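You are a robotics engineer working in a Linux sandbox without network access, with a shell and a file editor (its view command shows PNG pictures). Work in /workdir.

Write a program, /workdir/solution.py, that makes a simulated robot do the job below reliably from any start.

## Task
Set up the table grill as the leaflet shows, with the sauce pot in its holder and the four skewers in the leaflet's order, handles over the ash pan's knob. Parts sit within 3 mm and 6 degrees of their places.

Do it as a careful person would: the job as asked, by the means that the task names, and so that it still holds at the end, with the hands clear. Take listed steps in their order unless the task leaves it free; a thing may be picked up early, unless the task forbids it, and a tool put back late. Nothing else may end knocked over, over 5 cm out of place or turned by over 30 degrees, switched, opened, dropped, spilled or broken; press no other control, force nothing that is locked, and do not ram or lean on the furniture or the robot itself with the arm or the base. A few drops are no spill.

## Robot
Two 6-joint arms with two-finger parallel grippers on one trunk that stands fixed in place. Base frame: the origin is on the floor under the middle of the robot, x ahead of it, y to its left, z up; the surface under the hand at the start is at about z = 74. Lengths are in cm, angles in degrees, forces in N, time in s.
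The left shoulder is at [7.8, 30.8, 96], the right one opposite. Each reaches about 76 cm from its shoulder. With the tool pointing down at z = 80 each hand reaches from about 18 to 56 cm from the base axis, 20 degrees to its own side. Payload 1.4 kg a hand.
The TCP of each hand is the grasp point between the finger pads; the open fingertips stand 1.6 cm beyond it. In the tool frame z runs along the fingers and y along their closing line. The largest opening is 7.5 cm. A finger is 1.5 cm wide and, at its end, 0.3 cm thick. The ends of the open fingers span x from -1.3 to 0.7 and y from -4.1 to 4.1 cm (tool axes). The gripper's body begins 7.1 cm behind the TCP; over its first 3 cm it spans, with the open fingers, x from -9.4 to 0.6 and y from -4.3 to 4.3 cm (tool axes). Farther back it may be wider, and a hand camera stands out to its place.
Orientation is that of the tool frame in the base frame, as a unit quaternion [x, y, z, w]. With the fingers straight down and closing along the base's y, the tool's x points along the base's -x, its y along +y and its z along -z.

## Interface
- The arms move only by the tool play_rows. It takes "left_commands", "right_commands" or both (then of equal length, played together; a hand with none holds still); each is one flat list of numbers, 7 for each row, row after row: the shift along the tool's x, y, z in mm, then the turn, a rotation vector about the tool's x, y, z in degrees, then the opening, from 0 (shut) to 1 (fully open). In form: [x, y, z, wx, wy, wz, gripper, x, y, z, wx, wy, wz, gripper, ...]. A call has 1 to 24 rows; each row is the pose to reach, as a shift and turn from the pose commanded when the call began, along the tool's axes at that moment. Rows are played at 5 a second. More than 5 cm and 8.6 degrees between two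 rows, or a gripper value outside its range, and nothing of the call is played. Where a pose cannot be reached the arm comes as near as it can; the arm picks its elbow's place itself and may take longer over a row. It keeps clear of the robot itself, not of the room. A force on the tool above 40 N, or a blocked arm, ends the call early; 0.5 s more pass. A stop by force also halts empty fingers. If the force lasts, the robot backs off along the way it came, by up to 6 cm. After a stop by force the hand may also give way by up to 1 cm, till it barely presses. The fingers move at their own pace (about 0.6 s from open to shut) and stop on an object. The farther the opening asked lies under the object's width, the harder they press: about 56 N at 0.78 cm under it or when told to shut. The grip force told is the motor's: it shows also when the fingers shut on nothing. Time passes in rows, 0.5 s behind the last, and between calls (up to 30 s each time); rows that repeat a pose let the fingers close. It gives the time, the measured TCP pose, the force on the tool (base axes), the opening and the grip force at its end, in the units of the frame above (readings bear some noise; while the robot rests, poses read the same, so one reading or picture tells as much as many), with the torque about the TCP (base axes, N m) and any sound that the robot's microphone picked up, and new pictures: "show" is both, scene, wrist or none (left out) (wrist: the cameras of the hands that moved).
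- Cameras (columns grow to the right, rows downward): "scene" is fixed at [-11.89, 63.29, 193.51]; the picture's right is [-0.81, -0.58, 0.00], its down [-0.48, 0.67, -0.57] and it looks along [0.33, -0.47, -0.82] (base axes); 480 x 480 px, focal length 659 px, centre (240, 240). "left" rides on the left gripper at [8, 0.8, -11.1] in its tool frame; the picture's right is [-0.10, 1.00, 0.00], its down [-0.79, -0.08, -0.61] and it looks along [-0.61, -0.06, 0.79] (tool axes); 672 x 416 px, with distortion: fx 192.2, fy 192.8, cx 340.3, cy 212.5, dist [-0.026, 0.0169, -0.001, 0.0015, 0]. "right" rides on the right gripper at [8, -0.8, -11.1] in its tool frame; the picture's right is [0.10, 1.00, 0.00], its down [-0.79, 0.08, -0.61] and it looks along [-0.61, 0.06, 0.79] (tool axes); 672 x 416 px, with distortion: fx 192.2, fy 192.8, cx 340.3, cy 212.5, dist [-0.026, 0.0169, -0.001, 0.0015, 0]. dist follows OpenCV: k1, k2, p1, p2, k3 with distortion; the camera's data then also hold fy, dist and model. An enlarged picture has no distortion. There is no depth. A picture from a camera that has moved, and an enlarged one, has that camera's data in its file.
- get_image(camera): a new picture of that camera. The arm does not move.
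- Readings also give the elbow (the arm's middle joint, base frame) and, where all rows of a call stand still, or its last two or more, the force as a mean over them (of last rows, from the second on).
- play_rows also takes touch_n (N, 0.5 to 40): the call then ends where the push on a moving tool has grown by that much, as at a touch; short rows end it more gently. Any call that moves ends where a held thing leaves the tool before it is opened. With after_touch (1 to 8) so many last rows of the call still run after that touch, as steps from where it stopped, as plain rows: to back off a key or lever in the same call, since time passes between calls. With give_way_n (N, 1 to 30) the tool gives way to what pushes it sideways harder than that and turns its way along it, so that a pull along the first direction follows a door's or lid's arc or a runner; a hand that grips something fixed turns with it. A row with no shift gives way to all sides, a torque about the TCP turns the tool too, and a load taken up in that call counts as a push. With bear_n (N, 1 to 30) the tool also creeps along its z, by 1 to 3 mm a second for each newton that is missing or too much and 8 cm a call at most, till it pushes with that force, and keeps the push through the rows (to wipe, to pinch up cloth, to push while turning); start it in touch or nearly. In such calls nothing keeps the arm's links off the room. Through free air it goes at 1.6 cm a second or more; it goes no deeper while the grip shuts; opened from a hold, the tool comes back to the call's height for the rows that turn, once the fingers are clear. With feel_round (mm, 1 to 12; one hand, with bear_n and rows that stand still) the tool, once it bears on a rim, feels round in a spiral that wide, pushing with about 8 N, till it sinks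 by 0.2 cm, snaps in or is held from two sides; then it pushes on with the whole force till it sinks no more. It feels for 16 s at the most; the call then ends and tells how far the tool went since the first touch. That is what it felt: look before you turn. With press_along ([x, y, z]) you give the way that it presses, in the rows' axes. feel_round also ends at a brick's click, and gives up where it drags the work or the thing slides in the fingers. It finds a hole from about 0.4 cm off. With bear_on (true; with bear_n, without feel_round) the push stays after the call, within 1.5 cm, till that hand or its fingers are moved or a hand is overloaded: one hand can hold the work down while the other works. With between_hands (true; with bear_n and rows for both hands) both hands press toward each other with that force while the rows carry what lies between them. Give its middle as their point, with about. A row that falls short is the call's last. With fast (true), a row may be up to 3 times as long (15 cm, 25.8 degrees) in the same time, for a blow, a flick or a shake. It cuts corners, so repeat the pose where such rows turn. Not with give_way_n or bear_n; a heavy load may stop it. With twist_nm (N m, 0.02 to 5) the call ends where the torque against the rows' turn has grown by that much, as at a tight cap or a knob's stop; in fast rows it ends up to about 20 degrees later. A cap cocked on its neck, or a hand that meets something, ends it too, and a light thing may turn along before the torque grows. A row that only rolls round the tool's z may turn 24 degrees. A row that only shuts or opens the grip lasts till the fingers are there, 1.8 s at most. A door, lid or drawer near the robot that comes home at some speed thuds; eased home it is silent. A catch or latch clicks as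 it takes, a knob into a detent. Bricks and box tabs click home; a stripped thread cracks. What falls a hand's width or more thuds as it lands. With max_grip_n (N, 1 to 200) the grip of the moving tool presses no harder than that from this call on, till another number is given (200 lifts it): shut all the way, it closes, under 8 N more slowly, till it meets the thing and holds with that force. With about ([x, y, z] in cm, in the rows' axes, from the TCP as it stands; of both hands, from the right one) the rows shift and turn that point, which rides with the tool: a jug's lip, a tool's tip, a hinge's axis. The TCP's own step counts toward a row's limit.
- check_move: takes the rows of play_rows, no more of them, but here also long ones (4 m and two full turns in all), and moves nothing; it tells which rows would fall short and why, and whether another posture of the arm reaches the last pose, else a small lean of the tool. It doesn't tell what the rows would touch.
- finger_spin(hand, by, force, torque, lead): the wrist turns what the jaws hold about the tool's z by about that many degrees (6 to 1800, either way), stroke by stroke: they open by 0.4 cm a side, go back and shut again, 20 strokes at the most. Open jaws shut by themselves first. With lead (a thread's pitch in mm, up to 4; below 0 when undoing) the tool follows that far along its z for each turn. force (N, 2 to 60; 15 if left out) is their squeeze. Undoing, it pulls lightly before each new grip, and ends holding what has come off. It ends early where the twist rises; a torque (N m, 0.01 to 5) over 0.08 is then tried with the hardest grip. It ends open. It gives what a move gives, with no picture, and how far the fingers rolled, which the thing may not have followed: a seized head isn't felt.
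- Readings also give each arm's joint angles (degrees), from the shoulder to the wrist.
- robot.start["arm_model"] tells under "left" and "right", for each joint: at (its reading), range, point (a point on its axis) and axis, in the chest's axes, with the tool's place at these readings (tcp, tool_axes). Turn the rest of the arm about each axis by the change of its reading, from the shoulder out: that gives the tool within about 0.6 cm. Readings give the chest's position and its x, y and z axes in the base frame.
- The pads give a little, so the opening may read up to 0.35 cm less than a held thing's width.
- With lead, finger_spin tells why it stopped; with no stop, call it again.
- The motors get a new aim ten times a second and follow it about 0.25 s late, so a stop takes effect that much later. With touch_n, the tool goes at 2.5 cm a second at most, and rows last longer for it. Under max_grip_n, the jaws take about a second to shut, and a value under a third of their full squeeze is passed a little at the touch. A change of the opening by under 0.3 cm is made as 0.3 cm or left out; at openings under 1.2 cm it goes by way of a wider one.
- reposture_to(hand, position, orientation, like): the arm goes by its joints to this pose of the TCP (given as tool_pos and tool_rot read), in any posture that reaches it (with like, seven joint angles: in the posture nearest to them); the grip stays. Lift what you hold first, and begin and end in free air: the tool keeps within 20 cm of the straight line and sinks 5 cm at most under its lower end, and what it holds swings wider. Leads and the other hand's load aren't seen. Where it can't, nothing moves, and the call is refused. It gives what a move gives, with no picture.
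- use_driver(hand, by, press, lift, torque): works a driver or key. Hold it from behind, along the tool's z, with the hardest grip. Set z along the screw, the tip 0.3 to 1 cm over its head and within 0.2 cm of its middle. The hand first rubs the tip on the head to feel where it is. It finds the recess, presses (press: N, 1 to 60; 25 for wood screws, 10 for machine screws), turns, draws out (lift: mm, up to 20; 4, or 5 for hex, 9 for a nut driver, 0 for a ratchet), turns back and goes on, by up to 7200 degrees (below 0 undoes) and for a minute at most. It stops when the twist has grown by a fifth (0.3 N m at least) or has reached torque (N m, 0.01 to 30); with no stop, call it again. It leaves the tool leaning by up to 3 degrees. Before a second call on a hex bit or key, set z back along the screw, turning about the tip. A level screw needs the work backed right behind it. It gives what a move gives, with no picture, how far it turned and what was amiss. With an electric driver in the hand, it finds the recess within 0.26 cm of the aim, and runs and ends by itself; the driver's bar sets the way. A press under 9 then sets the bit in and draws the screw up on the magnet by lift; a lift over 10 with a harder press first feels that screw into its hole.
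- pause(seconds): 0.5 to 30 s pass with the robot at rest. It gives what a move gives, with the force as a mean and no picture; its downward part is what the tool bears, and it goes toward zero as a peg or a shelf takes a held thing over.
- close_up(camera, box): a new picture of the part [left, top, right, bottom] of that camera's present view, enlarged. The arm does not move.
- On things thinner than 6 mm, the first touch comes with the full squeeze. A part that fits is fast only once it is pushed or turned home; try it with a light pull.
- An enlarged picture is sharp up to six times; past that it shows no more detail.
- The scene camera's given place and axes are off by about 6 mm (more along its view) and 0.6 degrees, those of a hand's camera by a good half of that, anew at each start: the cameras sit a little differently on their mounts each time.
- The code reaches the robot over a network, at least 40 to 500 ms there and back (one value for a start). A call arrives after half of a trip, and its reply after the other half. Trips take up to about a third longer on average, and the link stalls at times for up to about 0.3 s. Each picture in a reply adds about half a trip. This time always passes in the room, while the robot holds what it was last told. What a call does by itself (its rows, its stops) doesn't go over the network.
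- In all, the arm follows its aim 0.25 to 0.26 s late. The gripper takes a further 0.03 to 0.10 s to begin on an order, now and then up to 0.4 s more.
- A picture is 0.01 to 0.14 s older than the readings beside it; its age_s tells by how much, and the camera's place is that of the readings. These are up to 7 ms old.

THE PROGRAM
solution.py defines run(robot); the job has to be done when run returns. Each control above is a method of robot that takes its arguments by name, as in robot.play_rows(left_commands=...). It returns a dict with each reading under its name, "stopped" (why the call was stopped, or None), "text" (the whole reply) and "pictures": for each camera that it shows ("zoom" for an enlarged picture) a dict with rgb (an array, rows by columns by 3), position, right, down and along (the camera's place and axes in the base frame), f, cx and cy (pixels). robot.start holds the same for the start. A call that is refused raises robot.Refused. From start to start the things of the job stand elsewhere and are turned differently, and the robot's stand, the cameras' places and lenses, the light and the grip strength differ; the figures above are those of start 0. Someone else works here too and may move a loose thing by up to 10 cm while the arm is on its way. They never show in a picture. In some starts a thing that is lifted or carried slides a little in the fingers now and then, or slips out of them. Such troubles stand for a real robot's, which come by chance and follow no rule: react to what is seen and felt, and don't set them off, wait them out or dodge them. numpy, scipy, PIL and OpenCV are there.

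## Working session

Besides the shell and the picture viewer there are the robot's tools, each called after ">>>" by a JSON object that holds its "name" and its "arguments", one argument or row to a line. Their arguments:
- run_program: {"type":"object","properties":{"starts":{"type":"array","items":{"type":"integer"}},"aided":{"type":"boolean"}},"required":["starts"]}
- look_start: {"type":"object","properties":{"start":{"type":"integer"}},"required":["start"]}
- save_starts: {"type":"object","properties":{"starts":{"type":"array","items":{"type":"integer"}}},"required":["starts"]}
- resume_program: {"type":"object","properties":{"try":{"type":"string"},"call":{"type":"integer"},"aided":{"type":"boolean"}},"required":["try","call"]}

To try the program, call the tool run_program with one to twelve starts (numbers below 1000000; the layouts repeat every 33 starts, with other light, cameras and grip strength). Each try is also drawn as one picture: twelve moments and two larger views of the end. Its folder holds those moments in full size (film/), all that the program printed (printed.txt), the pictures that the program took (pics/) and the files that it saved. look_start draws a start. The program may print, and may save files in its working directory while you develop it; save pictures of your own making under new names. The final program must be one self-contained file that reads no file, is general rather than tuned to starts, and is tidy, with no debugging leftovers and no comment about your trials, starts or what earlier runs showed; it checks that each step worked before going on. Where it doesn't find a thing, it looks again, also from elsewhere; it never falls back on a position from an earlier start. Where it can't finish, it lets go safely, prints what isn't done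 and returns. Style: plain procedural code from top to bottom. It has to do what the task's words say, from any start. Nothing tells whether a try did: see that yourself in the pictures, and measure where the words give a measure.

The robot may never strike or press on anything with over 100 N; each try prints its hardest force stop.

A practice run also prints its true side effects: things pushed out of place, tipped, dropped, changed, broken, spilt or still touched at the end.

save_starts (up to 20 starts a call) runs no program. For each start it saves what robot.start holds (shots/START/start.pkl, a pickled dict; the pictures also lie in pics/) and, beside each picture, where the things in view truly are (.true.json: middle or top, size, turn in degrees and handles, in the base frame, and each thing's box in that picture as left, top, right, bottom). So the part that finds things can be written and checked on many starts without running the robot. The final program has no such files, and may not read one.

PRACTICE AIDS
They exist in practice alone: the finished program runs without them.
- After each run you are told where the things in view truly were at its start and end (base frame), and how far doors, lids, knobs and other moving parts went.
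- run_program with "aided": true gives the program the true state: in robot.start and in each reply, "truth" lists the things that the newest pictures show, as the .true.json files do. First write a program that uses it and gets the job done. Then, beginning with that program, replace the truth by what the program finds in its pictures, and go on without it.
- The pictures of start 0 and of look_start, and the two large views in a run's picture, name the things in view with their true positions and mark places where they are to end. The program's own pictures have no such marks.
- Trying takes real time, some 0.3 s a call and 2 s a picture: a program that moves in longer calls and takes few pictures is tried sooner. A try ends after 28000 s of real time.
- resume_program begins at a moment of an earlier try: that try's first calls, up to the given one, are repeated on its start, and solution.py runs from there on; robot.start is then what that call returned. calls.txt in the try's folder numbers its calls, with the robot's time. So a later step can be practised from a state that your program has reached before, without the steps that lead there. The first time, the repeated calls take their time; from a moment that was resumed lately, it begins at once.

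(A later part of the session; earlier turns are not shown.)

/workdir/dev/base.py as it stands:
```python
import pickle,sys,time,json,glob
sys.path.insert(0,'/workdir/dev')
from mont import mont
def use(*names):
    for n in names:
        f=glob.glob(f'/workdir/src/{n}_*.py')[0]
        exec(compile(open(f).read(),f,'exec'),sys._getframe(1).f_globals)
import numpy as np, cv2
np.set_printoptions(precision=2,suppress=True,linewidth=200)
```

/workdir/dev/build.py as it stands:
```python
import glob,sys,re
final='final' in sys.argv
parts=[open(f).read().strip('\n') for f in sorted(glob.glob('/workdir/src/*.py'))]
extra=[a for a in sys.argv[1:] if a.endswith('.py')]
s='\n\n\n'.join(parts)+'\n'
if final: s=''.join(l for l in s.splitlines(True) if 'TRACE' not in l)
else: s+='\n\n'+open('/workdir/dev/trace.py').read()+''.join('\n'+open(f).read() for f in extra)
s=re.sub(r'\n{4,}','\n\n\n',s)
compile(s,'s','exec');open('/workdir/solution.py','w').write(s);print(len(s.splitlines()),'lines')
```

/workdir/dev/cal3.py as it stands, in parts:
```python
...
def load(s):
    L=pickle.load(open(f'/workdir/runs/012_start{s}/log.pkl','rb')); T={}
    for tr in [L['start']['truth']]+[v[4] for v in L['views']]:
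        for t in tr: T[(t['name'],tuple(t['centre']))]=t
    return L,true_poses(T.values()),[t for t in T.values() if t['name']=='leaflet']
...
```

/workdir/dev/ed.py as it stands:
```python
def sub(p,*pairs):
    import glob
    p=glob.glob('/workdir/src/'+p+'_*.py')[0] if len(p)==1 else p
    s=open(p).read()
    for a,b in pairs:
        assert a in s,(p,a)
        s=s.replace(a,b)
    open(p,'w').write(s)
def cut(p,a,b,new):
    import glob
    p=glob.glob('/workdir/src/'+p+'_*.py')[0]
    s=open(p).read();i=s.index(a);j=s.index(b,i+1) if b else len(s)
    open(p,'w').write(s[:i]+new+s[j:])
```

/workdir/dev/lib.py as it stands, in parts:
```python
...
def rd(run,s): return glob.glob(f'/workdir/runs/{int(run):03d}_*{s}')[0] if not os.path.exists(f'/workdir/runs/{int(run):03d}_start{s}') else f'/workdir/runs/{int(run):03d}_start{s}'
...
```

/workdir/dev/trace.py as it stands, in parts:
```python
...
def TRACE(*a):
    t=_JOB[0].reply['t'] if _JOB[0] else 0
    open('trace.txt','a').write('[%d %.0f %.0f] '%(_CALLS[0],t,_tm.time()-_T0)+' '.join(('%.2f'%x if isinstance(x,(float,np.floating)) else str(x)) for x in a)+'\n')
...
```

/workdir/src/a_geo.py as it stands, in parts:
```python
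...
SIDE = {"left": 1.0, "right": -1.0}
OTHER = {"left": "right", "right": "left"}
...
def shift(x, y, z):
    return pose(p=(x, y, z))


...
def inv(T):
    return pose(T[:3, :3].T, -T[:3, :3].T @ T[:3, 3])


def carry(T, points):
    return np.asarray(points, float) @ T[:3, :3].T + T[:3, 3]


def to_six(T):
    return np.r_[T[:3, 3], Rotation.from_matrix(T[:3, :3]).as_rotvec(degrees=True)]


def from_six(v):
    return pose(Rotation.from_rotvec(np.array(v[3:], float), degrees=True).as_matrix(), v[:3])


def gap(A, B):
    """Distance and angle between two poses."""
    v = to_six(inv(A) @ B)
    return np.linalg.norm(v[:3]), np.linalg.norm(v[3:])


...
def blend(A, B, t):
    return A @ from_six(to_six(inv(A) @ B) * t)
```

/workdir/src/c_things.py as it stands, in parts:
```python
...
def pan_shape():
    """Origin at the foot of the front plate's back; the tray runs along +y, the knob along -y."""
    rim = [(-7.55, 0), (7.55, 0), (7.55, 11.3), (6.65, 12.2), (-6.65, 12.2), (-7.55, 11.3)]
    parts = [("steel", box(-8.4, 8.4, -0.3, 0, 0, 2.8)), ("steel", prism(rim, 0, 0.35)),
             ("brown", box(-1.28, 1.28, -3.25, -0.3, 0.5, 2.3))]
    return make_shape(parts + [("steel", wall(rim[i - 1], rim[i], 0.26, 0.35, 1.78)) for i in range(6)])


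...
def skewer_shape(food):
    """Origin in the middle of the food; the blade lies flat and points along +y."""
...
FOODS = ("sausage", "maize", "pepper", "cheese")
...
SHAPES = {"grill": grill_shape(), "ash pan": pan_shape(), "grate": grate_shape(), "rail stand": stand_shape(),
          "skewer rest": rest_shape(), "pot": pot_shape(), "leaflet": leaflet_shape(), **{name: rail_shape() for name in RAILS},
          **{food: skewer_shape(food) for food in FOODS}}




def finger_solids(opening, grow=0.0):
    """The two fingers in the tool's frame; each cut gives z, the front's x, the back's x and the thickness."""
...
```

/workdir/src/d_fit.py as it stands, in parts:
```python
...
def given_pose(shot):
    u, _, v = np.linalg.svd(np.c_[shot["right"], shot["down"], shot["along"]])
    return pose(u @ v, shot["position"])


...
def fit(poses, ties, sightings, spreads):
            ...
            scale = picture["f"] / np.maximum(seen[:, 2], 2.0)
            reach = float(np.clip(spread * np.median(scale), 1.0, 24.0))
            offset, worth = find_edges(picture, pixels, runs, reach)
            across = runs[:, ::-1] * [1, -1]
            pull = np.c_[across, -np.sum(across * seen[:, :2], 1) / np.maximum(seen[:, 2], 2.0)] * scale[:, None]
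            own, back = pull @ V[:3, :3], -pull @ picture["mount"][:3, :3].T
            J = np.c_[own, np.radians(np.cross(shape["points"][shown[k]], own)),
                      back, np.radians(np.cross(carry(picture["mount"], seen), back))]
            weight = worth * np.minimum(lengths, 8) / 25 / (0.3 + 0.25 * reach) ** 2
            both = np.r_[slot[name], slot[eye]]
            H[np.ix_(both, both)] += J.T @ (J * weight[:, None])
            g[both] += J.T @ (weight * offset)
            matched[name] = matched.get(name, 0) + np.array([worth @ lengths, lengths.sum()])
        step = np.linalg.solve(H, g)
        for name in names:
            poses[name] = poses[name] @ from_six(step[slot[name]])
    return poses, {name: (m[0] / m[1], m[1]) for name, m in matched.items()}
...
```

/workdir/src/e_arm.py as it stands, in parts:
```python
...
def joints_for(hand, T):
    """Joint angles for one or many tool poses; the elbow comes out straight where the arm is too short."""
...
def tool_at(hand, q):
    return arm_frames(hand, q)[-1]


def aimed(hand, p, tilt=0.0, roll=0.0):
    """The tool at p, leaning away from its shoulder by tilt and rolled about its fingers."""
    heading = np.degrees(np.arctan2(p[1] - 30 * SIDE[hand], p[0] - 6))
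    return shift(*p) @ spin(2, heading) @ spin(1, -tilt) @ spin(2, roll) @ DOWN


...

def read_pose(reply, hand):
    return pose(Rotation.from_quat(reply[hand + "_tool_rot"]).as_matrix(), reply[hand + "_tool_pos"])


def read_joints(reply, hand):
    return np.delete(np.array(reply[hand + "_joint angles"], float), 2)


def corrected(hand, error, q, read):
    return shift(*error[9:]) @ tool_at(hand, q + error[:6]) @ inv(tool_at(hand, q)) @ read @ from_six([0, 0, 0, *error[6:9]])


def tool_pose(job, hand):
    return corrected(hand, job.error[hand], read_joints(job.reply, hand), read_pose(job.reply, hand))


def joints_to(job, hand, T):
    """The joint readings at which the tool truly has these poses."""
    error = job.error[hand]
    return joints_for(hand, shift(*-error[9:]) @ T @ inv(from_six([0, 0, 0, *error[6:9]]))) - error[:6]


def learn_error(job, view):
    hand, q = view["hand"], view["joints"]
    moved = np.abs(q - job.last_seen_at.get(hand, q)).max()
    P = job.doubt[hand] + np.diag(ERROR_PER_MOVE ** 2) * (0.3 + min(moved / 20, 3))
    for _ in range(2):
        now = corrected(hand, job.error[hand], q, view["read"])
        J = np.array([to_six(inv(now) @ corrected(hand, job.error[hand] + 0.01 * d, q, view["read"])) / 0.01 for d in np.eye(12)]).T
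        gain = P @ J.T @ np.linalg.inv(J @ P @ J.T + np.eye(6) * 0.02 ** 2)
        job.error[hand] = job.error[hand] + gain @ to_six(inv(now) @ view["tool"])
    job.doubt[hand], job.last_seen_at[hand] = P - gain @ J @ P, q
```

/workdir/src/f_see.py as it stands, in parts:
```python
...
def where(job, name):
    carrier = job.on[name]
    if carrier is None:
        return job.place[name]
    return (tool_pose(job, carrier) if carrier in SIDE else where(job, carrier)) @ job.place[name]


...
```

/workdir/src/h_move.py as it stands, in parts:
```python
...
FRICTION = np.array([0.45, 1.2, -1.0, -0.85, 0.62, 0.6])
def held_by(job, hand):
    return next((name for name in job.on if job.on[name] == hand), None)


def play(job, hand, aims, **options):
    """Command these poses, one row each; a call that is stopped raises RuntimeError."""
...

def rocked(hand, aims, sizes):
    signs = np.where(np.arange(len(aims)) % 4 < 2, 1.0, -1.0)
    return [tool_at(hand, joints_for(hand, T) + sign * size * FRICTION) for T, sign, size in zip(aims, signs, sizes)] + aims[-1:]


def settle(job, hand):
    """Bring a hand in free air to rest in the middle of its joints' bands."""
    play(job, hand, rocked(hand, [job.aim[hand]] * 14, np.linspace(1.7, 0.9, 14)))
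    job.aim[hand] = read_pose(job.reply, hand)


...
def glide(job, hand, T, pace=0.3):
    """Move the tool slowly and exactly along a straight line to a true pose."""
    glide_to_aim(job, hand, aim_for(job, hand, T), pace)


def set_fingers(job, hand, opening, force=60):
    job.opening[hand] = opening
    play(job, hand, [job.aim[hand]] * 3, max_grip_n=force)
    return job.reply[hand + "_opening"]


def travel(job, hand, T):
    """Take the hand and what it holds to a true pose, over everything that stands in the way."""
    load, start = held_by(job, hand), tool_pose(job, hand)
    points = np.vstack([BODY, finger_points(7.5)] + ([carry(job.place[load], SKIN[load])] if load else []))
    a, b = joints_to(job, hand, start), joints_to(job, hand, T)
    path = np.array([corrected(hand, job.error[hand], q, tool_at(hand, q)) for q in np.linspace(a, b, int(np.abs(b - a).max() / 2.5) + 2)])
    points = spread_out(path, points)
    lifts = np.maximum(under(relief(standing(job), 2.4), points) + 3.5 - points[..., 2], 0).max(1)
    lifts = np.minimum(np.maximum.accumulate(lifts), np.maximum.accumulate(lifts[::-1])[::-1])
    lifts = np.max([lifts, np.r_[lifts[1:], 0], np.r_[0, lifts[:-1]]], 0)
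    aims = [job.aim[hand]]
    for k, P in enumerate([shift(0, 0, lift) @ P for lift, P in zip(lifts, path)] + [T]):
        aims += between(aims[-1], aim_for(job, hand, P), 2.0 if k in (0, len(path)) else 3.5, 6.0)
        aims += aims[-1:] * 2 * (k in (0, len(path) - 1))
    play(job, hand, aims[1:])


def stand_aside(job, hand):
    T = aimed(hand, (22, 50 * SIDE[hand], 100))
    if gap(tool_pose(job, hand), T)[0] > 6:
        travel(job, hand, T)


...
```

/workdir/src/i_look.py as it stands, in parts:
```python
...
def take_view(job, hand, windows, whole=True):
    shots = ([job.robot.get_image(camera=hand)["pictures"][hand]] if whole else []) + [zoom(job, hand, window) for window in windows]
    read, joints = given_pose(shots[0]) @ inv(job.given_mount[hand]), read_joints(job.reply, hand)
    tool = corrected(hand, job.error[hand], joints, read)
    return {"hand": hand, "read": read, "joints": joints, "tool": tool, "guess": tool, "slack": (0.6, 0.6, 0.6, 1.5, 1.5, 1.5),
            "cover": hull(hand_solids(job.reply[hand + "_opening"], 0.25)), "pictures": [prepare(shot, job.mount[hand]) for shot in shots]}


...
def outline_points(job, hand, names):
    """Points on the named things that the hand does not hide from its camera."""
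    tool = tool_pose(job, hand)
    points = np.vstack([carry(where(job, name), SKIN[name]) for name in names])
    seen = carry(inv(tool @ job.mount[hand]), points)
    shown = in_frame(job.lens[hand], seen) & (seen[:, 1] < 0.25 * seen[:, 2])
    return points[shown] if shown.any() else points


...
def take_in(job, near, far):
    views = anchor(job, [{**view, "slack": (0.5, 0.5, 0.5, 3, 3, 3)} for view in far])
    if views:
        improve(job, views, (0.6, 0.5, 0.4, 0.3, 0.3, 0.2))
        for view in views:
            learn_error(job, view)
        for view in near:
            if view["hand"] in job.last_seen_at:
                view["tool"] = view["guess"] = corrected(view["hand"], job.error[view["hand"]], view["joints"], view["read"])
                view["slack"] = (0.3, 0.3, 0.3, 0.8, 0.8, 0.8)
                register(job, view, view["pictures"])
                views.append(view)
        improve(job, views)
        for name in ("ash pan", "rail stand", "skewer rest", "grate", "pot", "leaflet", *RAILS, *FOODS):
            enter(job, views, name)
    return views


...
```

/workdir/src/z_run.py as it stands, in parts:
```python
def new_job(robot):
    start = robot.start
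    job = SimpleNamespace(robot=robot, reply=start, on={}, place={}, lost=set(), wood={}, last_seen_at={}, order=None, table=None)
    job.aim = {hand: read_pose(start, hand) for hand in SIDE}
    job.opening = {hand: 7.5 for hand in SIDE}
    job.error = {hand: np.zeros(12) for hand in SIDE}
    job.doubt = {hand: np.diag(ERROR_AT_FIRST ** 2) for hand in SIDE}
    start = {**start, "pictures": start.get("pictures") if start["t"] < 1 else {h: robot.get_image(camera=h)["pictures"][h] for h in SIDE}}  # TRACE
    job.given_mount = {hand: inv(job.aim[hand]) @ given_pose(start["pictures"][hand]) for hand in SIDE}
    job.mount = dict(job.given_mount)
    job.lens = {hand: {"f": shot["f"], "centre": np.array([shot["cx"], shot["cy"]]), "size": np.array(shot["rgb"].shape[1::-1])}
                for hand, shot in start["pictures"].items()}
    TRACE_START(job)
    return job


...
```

View /workdir/view/a.png

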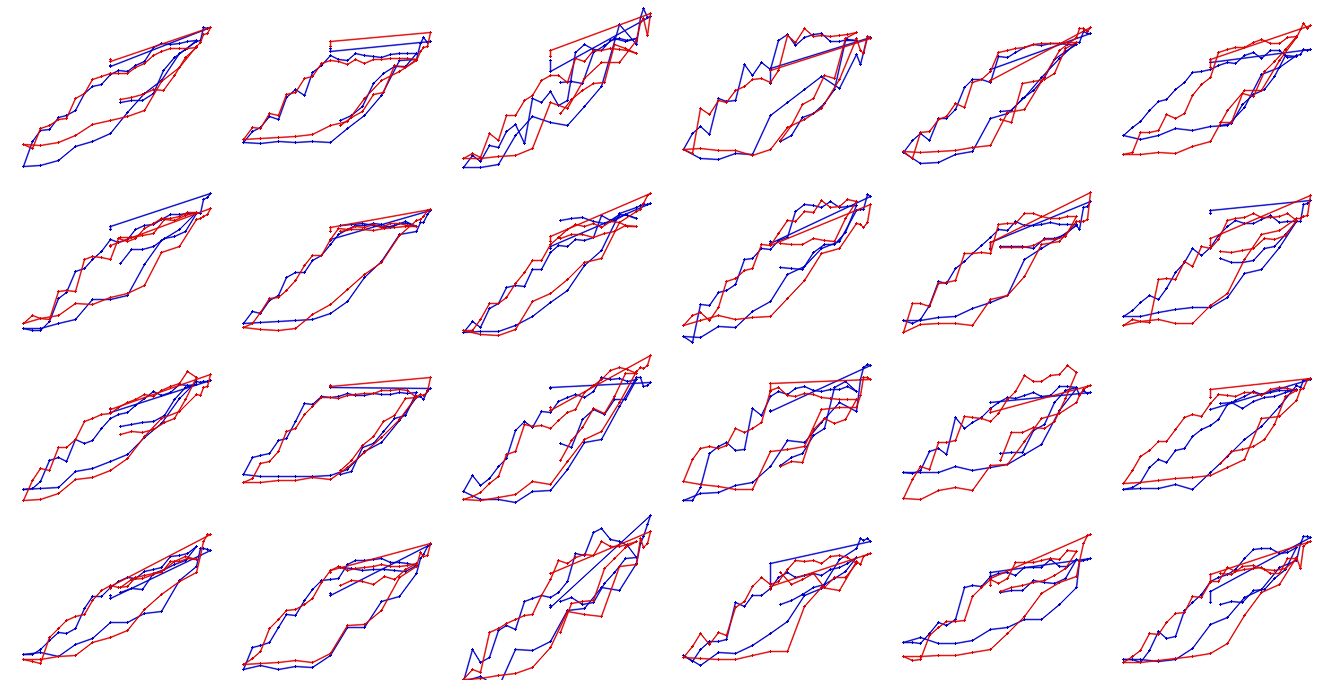

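```bash
cd /workdir/dev; python3 - <<'E'
from lib import *
np.set_printoptions(precision=3,suppress=True,linewidth=200)
for n in list(range(12,18))+list(range(50,61)):
    st,v,tr=pickle.load(open(rd(16,25)+f'/look{n}.pkl','rb'));h=v['hand'];r=st['reply']
    R=read_pose(r,h);F=tool_at(h,read_joints(r,h))
    print(n,'cam-read',to_six(inv(R)@v['read']),' fk-read',to_six(inv(R)@F),'fk-cam',to_six(inv(v['read'])@F))
print({k:v for k,v in r.items() if k.startswith(h)})
E
```

```text
12 cam-read [-0.048 -0.061  0.008 -0.028 -0.037  0.077]  fk-read [ 0.008  0.009 -0.024 -0.042 -0.097  0.001] fk-cam [ 0.056  0.069 -0.032 -0.015 -0.06  -0.075]
13 cam-read [-0.031 -0.034  0.028  0.013  0.01   0.078]  fk-read [ 0.004 -0.032  0.027  0.033  0.06   0.075] fk-cam [ 0.035  0.002 -0.001  0.02   0.05  -0.003]
14 cam-read [-0.012 -0.035  0.043  0.082  0.092  0.029]  fk-read [-0.    -0.005 -0.002  0.017  0.042  0.015] fk-cam [ 0.012  0.03  -0.044 -0.066 -0.05  -0.014]
15 cam-read [-0.074 -0.036 -0.031 -0.021 -0.019  0.066]  fk-read [-0.054 -0.011 -0.049  0.007 -0.106  0.035] fk-cam [ 0.02   0.025 -0.018  0.027 -0.087 -0.031]
16 cam-read [-0.047 -0.04   0.028 -0.096 -0.018 -0.005]  fk-read [ 0.019  0.021  0.005 -0.076  0.015 -0.157] fk-cam [ 0.066  0.061 -0.023  0.02   0.033 -0.152]
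17 cam-read [-0.067 -0.037  0.032 -0.042  0.049  0.059]  fk-read [-0.011  0.011  0.017 -0.01   0.042 -0.007] fk-cam [ 0.056  0.048 -0.016  0.033 -0.008 -0.066]
50 cam-read [-0.105 -0.033  0.039  0.006  0.037 -0.016]  fk-read [-0.033 -0.006  0.034  0.045 -0.003 -0.1  ] fk-cam [ 0.072  0.028 -0.006  0.039 -0.04  -0.084]
51 cam-read [-0.118 -0.059  0.033 -0.001  0.031  0.043]  fk-read [-0.025 -0.028  0.024  0.056  0.006  0.01 ] fk-cam [ 0.093  0.031 -0.009  0.057 -0.025 -0.033]
52 cam-read [-0.113 -0.023  0.019 -0.023 -0.046  0.01 ]  fk-read [ 0.015  0.037  0.003 -0.033 -0.013 -0.081] fk-cam [ 0.129  0.06  -0.016 -0.011  0.033 -0.091]
53 cam-read [-0.086 -0.015 -0.002 -0.131 -0.054  0.04 ]  fk-read [-0.064 -0.    -0.01  -0.124 -0.114  0.024] fk-cam [ 0.022  0.015 -0.008  0.007 -0.059 -0.016]
54 cam-read [-0.09  -0.033  0.018  0.05   0.052  0.091]  fk-read [-0.004 -0.022  0.01   0.112  0.045  0.078] fk-cam [ 0.086  0.011 -0.008  0.062 -0.007 -0.014]
55 cam-read [-0.091 -0.047  0.03  -0.025 -0.023  0.071]  fk-read [-0.029 -0.015  0.012 -0.003 -0.068  0.018] fk-cam [ 0.062  0.032 -0.018  0.022 -0.045 -0.054]
56 cam-read [-0.092 -0.027  0.03  -0.038 -0.097  0.124]  fk-read [ 0.004 -0.023  0.038 -0.007 -0.064  0.115] fk-cam [ 0.097  0.004  0.007  0.031  0.033 -0.009]
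57 cam-read [-0.117 -0.033  0.002 -0.047 -0.014  0.15 ]  fk-read [ 0.014 -0.007 -0.002 -0.015  0.024  0.02 ] fk-cam [ 0.132  0.025 -0.003  0.033  0.038 -0.13 ]
58 cam-read [-0.077 -0.039  0.044  0.052 -0.018  0.025]  fk-read [-0.    -0.037  0.005  0.133  0.044 -0.017] fk-cam [ 0.077  0.002 -0.038  0.081  0.062 -0.042]
59 cam-read [-0.067 -0.021  0.044 -0.043 -0.003  0.155]  fk-read [-0.014  0.006  0.051 -0.02  -0.01   0.146] fk-cam [ 0.053  0.027  0.006  0.023 -0.007 -0.01 ]
60 cam-read [-0.087 -0.052  0.025 -0.009  0.018  0.119]  fk-read [-0.015 -0.017  0.003 -0.007  0.022  0.034] fk-cam [ 0.072  0.035 -0.022  0.002  0.004 -0.086]
{'left_tool_pos': [45.51, -3.28, 87.9], 'left_tool_rot': [0.703, 0.696, -0.085, 0.117], 'left_force': [7.5, -4.8, -2.8], 'left_ft_torque': [0.01, 0.0, 0.02], 'left_opening': 0.8, 'left_gripper_force': 59.3, 'left_joint angles': [40.3, 56.2, 0.0, 43.9, 67.2, 79.2, -49.1], 'left_elbow': [24.32, 14.52, 110.69], "left joints allow a turn about the tool's z of": [70.0, -170.0]}
```

```bash
cd /workdir; cat > dev/x_dith.py <<'E'
def run(robot):
    job=new_job(robot);rng=np.random.default_rng(1);out={}
    R={'a':(2,np.linspace(1.5,.9,12),0),'b':(2,np.linspace(1.5,.9,12),1),'c':(2,np.linspace(1.7,.8,20),1),'d':(3,np.linspace(1.4,.7,18),1),'e':(1,np.linspace(2.4,1.0,18),1)}
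    for hand,p,t in (('left',(45,-2,88),12),('right',(62,-10,86),35),('right',(36,-15,90),0)):
        T0=aimed(hand,p,t);stand_aside(job,OTHER[hand]);travel(job,hand,T0)
        d=np.hypot(p[0]-6,p[1]-30*SIDE[hand])
        for k,(h,A,sc) in R.items():
            F=FRICTION*[1,max(1,d/44) if sc else 1,1,1,1,1]
            for n in range(6):
                T=shift(*rng.normal(0,.3,3))@T0
                sg=np.where(np.arange(len(A))%(2*h)<h,1,-1);q=joints_for(hand,T)
                play(job,hand,[tool_at(hand,q+s*a*F) for s,a in zip(sg,A)]+[T])
                Rd=tool_at(hand,read_joints(job.reply,hand))
                out.setdefault((hand,p[0],k),[]).append(np.r_[Rd[:3,3]-T[:3,3],read_joints(job.reply,hand)-q])
        # pulses
        edge=np.array([np.abs(F),-np.abs(F)])*0.85+np.mean([-v[3:] for v in out[hand,p[0],'c']],0);mid=edge.mean(0)
        for n in range(8):
            T=shift(*rng.normal(0,.3,3))@T0;q=joints_for(hand,T);errs=[]
            for it in range(6):
                q0=read_joints(job.reply,hand);e=q-q0;on=np.abs(e)>0.08;side=(e<0)*1;J=np.arange(6)
                c=np.where(on,q+edge[side,J],q0+mid);c0=q0+mid
                play(job,hand,[tool_at(hand,x) for x in (c0+(c-c0)*0.75,c,c,np.where(on,q,q0)+mid)])
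                e2=q-read_joints(job.reply,hand)
                edge[side,J]+=on*0.7*np.where(e2*np.sign(e)>0.6*np.abs(e),np.sign(e)*np.clip(np.abs(e2),0.15,0.3),e2)
                errs.append(gap(T,tool_at(hand,read_joints(job.reply,hand)))[0])
                if errs[-1]<0.07: break
            TRACE('pulse',hand,p,np.array(errs))
        TRACE('edges',edge)
    for k,v in out.items():
        v=np.array(v);TRACE(k,'sd',v.std(0),'mean',v.mean(0)[:3])
E
python3 dev/build.py dev/x_dith.py
```

```text
1817 lines
```

>>> {"name": "run_program", "arguments": {
  "starts": [5]
}}

```text
start 5: the program ran to its end; ended at 536 s after 200 calls; force stops 0; side effects: none; picture: runs/018_start5/film.png
truly, at the start (base frame, cm): table grill middle [43.3, -11.4, 78.6], turned -92.0 degrees; ash pan middle [39.9, 16.4, 75.4], turned -96.0 degrees; fire grate middle [62.8, 14.6, 75.6], turned -168.0 degrees; notched rail middle [41.8, 34.4, 77.4], turned -7.0 degrees; notched rail middle [41.2, 30.0, 77.4], turned -7.0 degrees; sausage skewer middle [40.5, -49.4, 77.3], turned -72.0 degrees; maize skewer middle [37.5, -40.3, 77.3], turned -72.0 degrees; pepper skewer middle [42.0, -54.0, 77.3], turned -72.0 degrees; cheese skewer middle [39.0, -44.8, 77.3], turned -72.0 degrees; sauce pot middle [30.0, -12.1, 76.2], turned -90.0 degrees; rail stand middle [41.5, 32.2, 75.0], turned -97.0 degrees; skewer rest middle [43.0, -46.0, 76.3], turned -72.0 degrees; leaflet middle [66.3, -40.8, 87.3], turned -94.0 degrees
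truly, at the end (base frame, cm): table grill middle [43.3, -11.4, 78.6], turned -92.0 degrees; ash pan middle [39.9, 16.4, 75.4], turned -96.0 degrees; fire grate middle [62.8, 14.6, 75.6], turned -168.0 degrees; notched rail middle [41.8, 34.4, 77.4], turned -7.0 degrees; notched rail middle [41.2, 30.0, 77.4], turned -7.0 degrees; sausage skewer middle [40.5, -49.4, 77.3], turned -72.0 degrees; maize skewer middle [37.5, -40.3, 77.3], turned -72.0 degrees; pepper skewer middle [42.0, -54.0, 77.3], turned -72.0 degrees; cheese skewer middle [39.0, -44.8, 77.3], turned -72.0 degrees; sauce pot middle [30.0, -12.1, 76.2], turned -90.0 degrees; skewer rest middle [43.0, -46.0, 76.3], turned -72.0 degrees; rail stand middle [41.5, 32.2, 75.0], turned -97.0 degrees; leaflet middle [66.3, -40.8, 87.3], turned -94.0 degrees
```

```bash
cd /workdir; cat runs/018_start5/trace.txt
```

```text
[40 142 88] pulse left (45, -2, 88) [0.42 0.57 0.31 0.33 0.1  0.13]
[46 151 93] pulse left (45, -2, 88) [0.15 0.2  0.9  0.65 0.39 0.11]
[47 152 94] pulse left (45, -2, 88) [0.06]
[48 154 95] pulse left (45, -2, 88) [0.06]
[54 162 100] pulse left (45, -2, 88) [0.47 0.5  0.27 0.11 0.14 0.43]
[60 170 105] pulse left (45, -2, 88) [0.33 0.2  0.36 0.47 0.48 0.29]
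[66 179 110] pulse left (45, -2, 88) [0.07 0.26 0.35 0.1  0.28 0.28]
[72 187 114] pulse left (45, -2, 88) [0.54 0.28 0.27 0.14 0.19 0.12]
[72 187 114] edges [[ 0.64  1.76  0.97  0.63  0.78  0.75]
 [-0.56 -1.74 -0.95 -0.43 -0.47 -0.56]]
[111 331 199] pulse right (62, -10, 86) [0.46 0.34 0.15 0.17 0.04]
[117 340 205] pulse right (62, -10, 86) [0.61 0.15 0.15 0.15 0.16 0.24]
[123 348 209] pulse right (62, -10, 86) [0.23 0.28 0.18 0.21 0.59 0.35]
[129 356 214] pulse right (62, -10, 86) [0.2  0.16 0.29 0.31 0.34 0.25]
[135 365 219] pulse right (62, -10, 86) [0.09 0.09 0.14 0.08 0.11 0.08]
[141 373 225] pulse right (62, -10, 86) [0.29 0.16 0.09 0.09 0.16 0.07]
[144 377 227] pulse right (62, -10, 86) [0.31 0.18 0.07]
[146 380 229] pulse right (62, -10, 86) [0.24 0.04]
[146 380 229] edges [[ 0.48  1.67  0.93  1.04  0.54  0.63]
 [-0.52 -2.22 -1.23 -1.13 -0.8  -0.79]]
[182 511 310] pulse right (36, -15, 90) [0.24 0.17 0.1  0.1  0.07]
[185 515 312] pulse right (36, -15, 90) [0.09 0.07 0.07]
[186 516 313] pulse right (36, -15, 90) [0.01]
[189 520 315] pulse right (36, -15, 90) [0.12 0.1  0.04]
[191 523 317] pulse right (36, -15, 90) [0.21 0.03]
[192 525 318] pulse right (36, -15, 90) [0.05]
[194 527 320] pulse right (36, -15, 90) [0.19 0.05]
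[200 536 325] pulse right (36, -15, 90) [0.2  0.23 0.16 0.29 0.32 0.05]
[200 536 325] edges [[ 0.49  1.37  0.69  0.76  0.56  0.62]
 [-0.72 -1.3  -0.98 -0.73 -0.49 -0.86]]
[200 536 325] ('left', 45, 'a') sd [0.09 0.09 0.31 0.05 0.42 0.19 0.19 0.1  0.05] mean [-0.2   0.1  -0.14]
[200 536 325] ('left', 45, 'b') sd [0.1  0.04 0.17 0.08 0.19 0.08 0.09 0.05 0.1 ] mean [-0.19  0.07 -0.41]
[200 536 325] ('left', 45, 'c') sd [0.05 0.04 0.15 0.06 0.25 0.3  0.21 0.09 0.02] mean [-0.13  0.01 -0.28]
[200 536 325] ('left', 45, 'd') sd [0.13 0.13 0.23 0.07 0.23 0.66 0.24 0.04 0.03] mean [-0.12  0.06 -0.25]
[200 536 325] ('left', 45, 'e') sd [0.15 0.09 0.34 0.11 0.41 0.43 0.21 0.04 0.09] mean [-0.15  0.11 -0.34]
[200 536 325] ('right', 62, 'a') sd [0.08 0.05 0.25 0.05 0.32 0.27 0.17 0.08 0.1 ] mean [-0.14 -0.07 -0.34]
[200 536 325] ('right', 62, 'b') sd [0.12 0.06 0.17 0.03 0.12 0.3  0.14 0.04 0.06] mean [-0.23 -0.1  -0.43]
[200 536 325] ('right', 62, 'c') sd [0.17 0.06 0.24 0.05 0.06 0.4  0.16 0.06 0.03] mean [-0.21 -0.1  -0.42]
[200 536 325] ('right', 62, 'd') sd [0.17 0.07 0.29 0.04 0.16 0.51 0.18 0.1  0.05] mean [-0.16 -0.09 -0.38]
[200 536 325] ('right', 62, 'e') sd [0.1  0.15 0.34 0.12 0.36 0.27 0.21 0.11 0.17] mean [-0.22 -0.12 -0.56]
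[200 536 325] ('right', 36, 'a') sd [0.1  0.05 0.08 0.07 0.08 0.19 0.12 0.04 0.08] mean [-0.1  -0.06 -0.18]
[200 536 325] ('right', 36, 'b') sd [0.08 0.07 0.09 0.06 0.1  0.18 0.07 0.05 0.06] mean [-0.11 -0.05 -0.15]
[200 536 325] ('right', 36, 'c') sd [0.08 0.04 0.05 0.08 0.1  0.18 0.13 0.05 0.09] mean [-0.11 -0.11 -0.15]
[200 536 325] ('right', 36, 'd') sd [0.04 0.03 0.04 0.04 0.14 0.18 0.14 0.07 0.1 ] mean [-0.08 -0.09 -0.13]
[200 536 325] ('right', 36, 'e') sd [0.02 0.05 0.13 0.06 0.3  0.11 0.09 0.05 0.07] mean [-0.15 -0.04 -0.37]
```

```bash
cd /workdir; cp -r src dev/src_bak1; cat > dev/e1.py <<'E'
from ed import *
sub('c',("(7.55, 11.3), (6.65, 12.2), (-6.65, 12.2), (-7.55, 11.3)","(7.55, 11.1), (6.65, 12), (-6.65, 12), (-7.55, 11.1)"),("-1.28, 1.28, -3.25","-1.28, 1.28, -3.3"),
 ("**{food: skewer_shape(food) for food in FOODS}}\n\n\n\n\n","**{food: skewer_shape(food) for food in FOODS}}\n\n\n"))
sub('d',("weight = worth * np.minimum(lengths, 8) / 25 / (0.3 + 0.25 * reach) ** 2","weight = worth * lengths / scale / 4 / ((0.3 + 0.25 * reach) ** 2 + (0.06 * scale) ** 2)"))
cut('e','def read_pose','def joints_to','''def read_joints(reply, hand):
    return np.delete(np.array(reply[hand + "_joint angles"], float), 2)


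def read_pose(reply, hand):
    return tool_at(hand, read_joints(reply, hand))


def corrected(hand, error, q):
    return shift(*error[9:]) @ tool_at(hand, q + error[:6]) @ from_six([0, 0, 0, *error[6:9]])


def tool_pose(job, hand):
    return corrected(hand, job.error[hand], read_joints(job.reply, hand))


''')
sub('e',('corrected(hand, job.error[hand], q, view["read"])','corrected(hand, job.error[hand], q)'),('0.01 * d, q, view["read"])','0.01 * d, q)'))
sub('h',('corrected(hand, job.error[hand], q, tool_at(hand, q))','corrected(hand, job.error[hand], q)'))
sub('i',('''    read, joints = given_pose(shots[0]) @ inv(job.given_mount[hand]), read_joints(job.reply, hand)
    tool = corrected(hand, job.error[hand], joints, read)
    return {"hand": hand, "read": read, "joints": joints, "tool": tool,''','''    tool = tool_pose(job, hand)
    return {"hand": hand, "joints": read_joints(job.reply, hand), "tool": tool,'''),('view["joints"], view["read"])','view["joints"])'))
sub('z',('''    job.given_mount = {hand: inv(job.aim[hand]) @ given_pose(start["pictures"][hand]) for hand in SIDE}
    job.mount = dict(job.given_mount)
''','''    job.mount = {hand: inv(job.aim[hand]) @ given_pose(start["pictures"][hand]) for hand in SIDE}
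'''))
cut('h','def rocked','def settle','''def rocked(hand, aims, sizes):
    signs = np.where(np.arange(len(aims)) % 4 < 2, 1.0, -1.0)
    band = FRICTION * [1, max(np.hypot(aims[-1][0, 3] - 6, aims[-1][1, 3] - 30 * SIDE[hand]) / 44, 1), 1, 1, 1, 1]
    return [tool_at(hand, joints_for(hand, T) + sign * size * band) for T, sign, size in zip(aims, signs, sizes)] + aims[-1:]


''')
sub('h',('''def set_fingers''','''def miss(job, hand, T):
    """How far the ends of the load, or the fingertips, are from where this pose of the tool has them: sideways and in height."""
    load, points = held_by(job, hand), np.array([(1.0, 1, 0), (1, -1, 0), (-1, 1, 0), (-1, -1, 0)]) * 3
    if load:
        points = carry(job.place[load], SHAPES[load]["middle"] + points * np.ptp(SHAPES[load]["corners"], axis=0) / 7)
    off = carry(tool_pose(job, hand), points) - carry(T, points)
    return np.array([np.linalg.norm(off[:, :2], axis=1).max(), np.abs(off[:, 2]).max()])


def reach(job, hand, T, within, tries=4):
    """Glide to a true pose and take up what the joints lag behind, unless something holds the hand back."""
    for turn in range(tries):
        glide(job, hand, T, 0.5 if gap(tool_pose(job, hand), T)[0] > 3 else 0.3)
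        lag = gap(job.aim[hand], read_pose(job.reply, hand))[0]
        TRACE('  reach', miss(job, hand, T), read_pose(job.reply, hand)[:3, 3] - job.aim[hand][:3, 3])
        if np.all(miss(job, hand, T) < within) or lag > 0.9:
            break
        job.aim[hand] = blend(job.aim[hand], read_pose(job.reply, hand), 0.7 if turn == 0 else 0.5)


def set_fingers'''))
E
cd dev; python3 e1.py; grep -n "read\"\|given_mount" ../src/*.py
```

```text
(no output)
```

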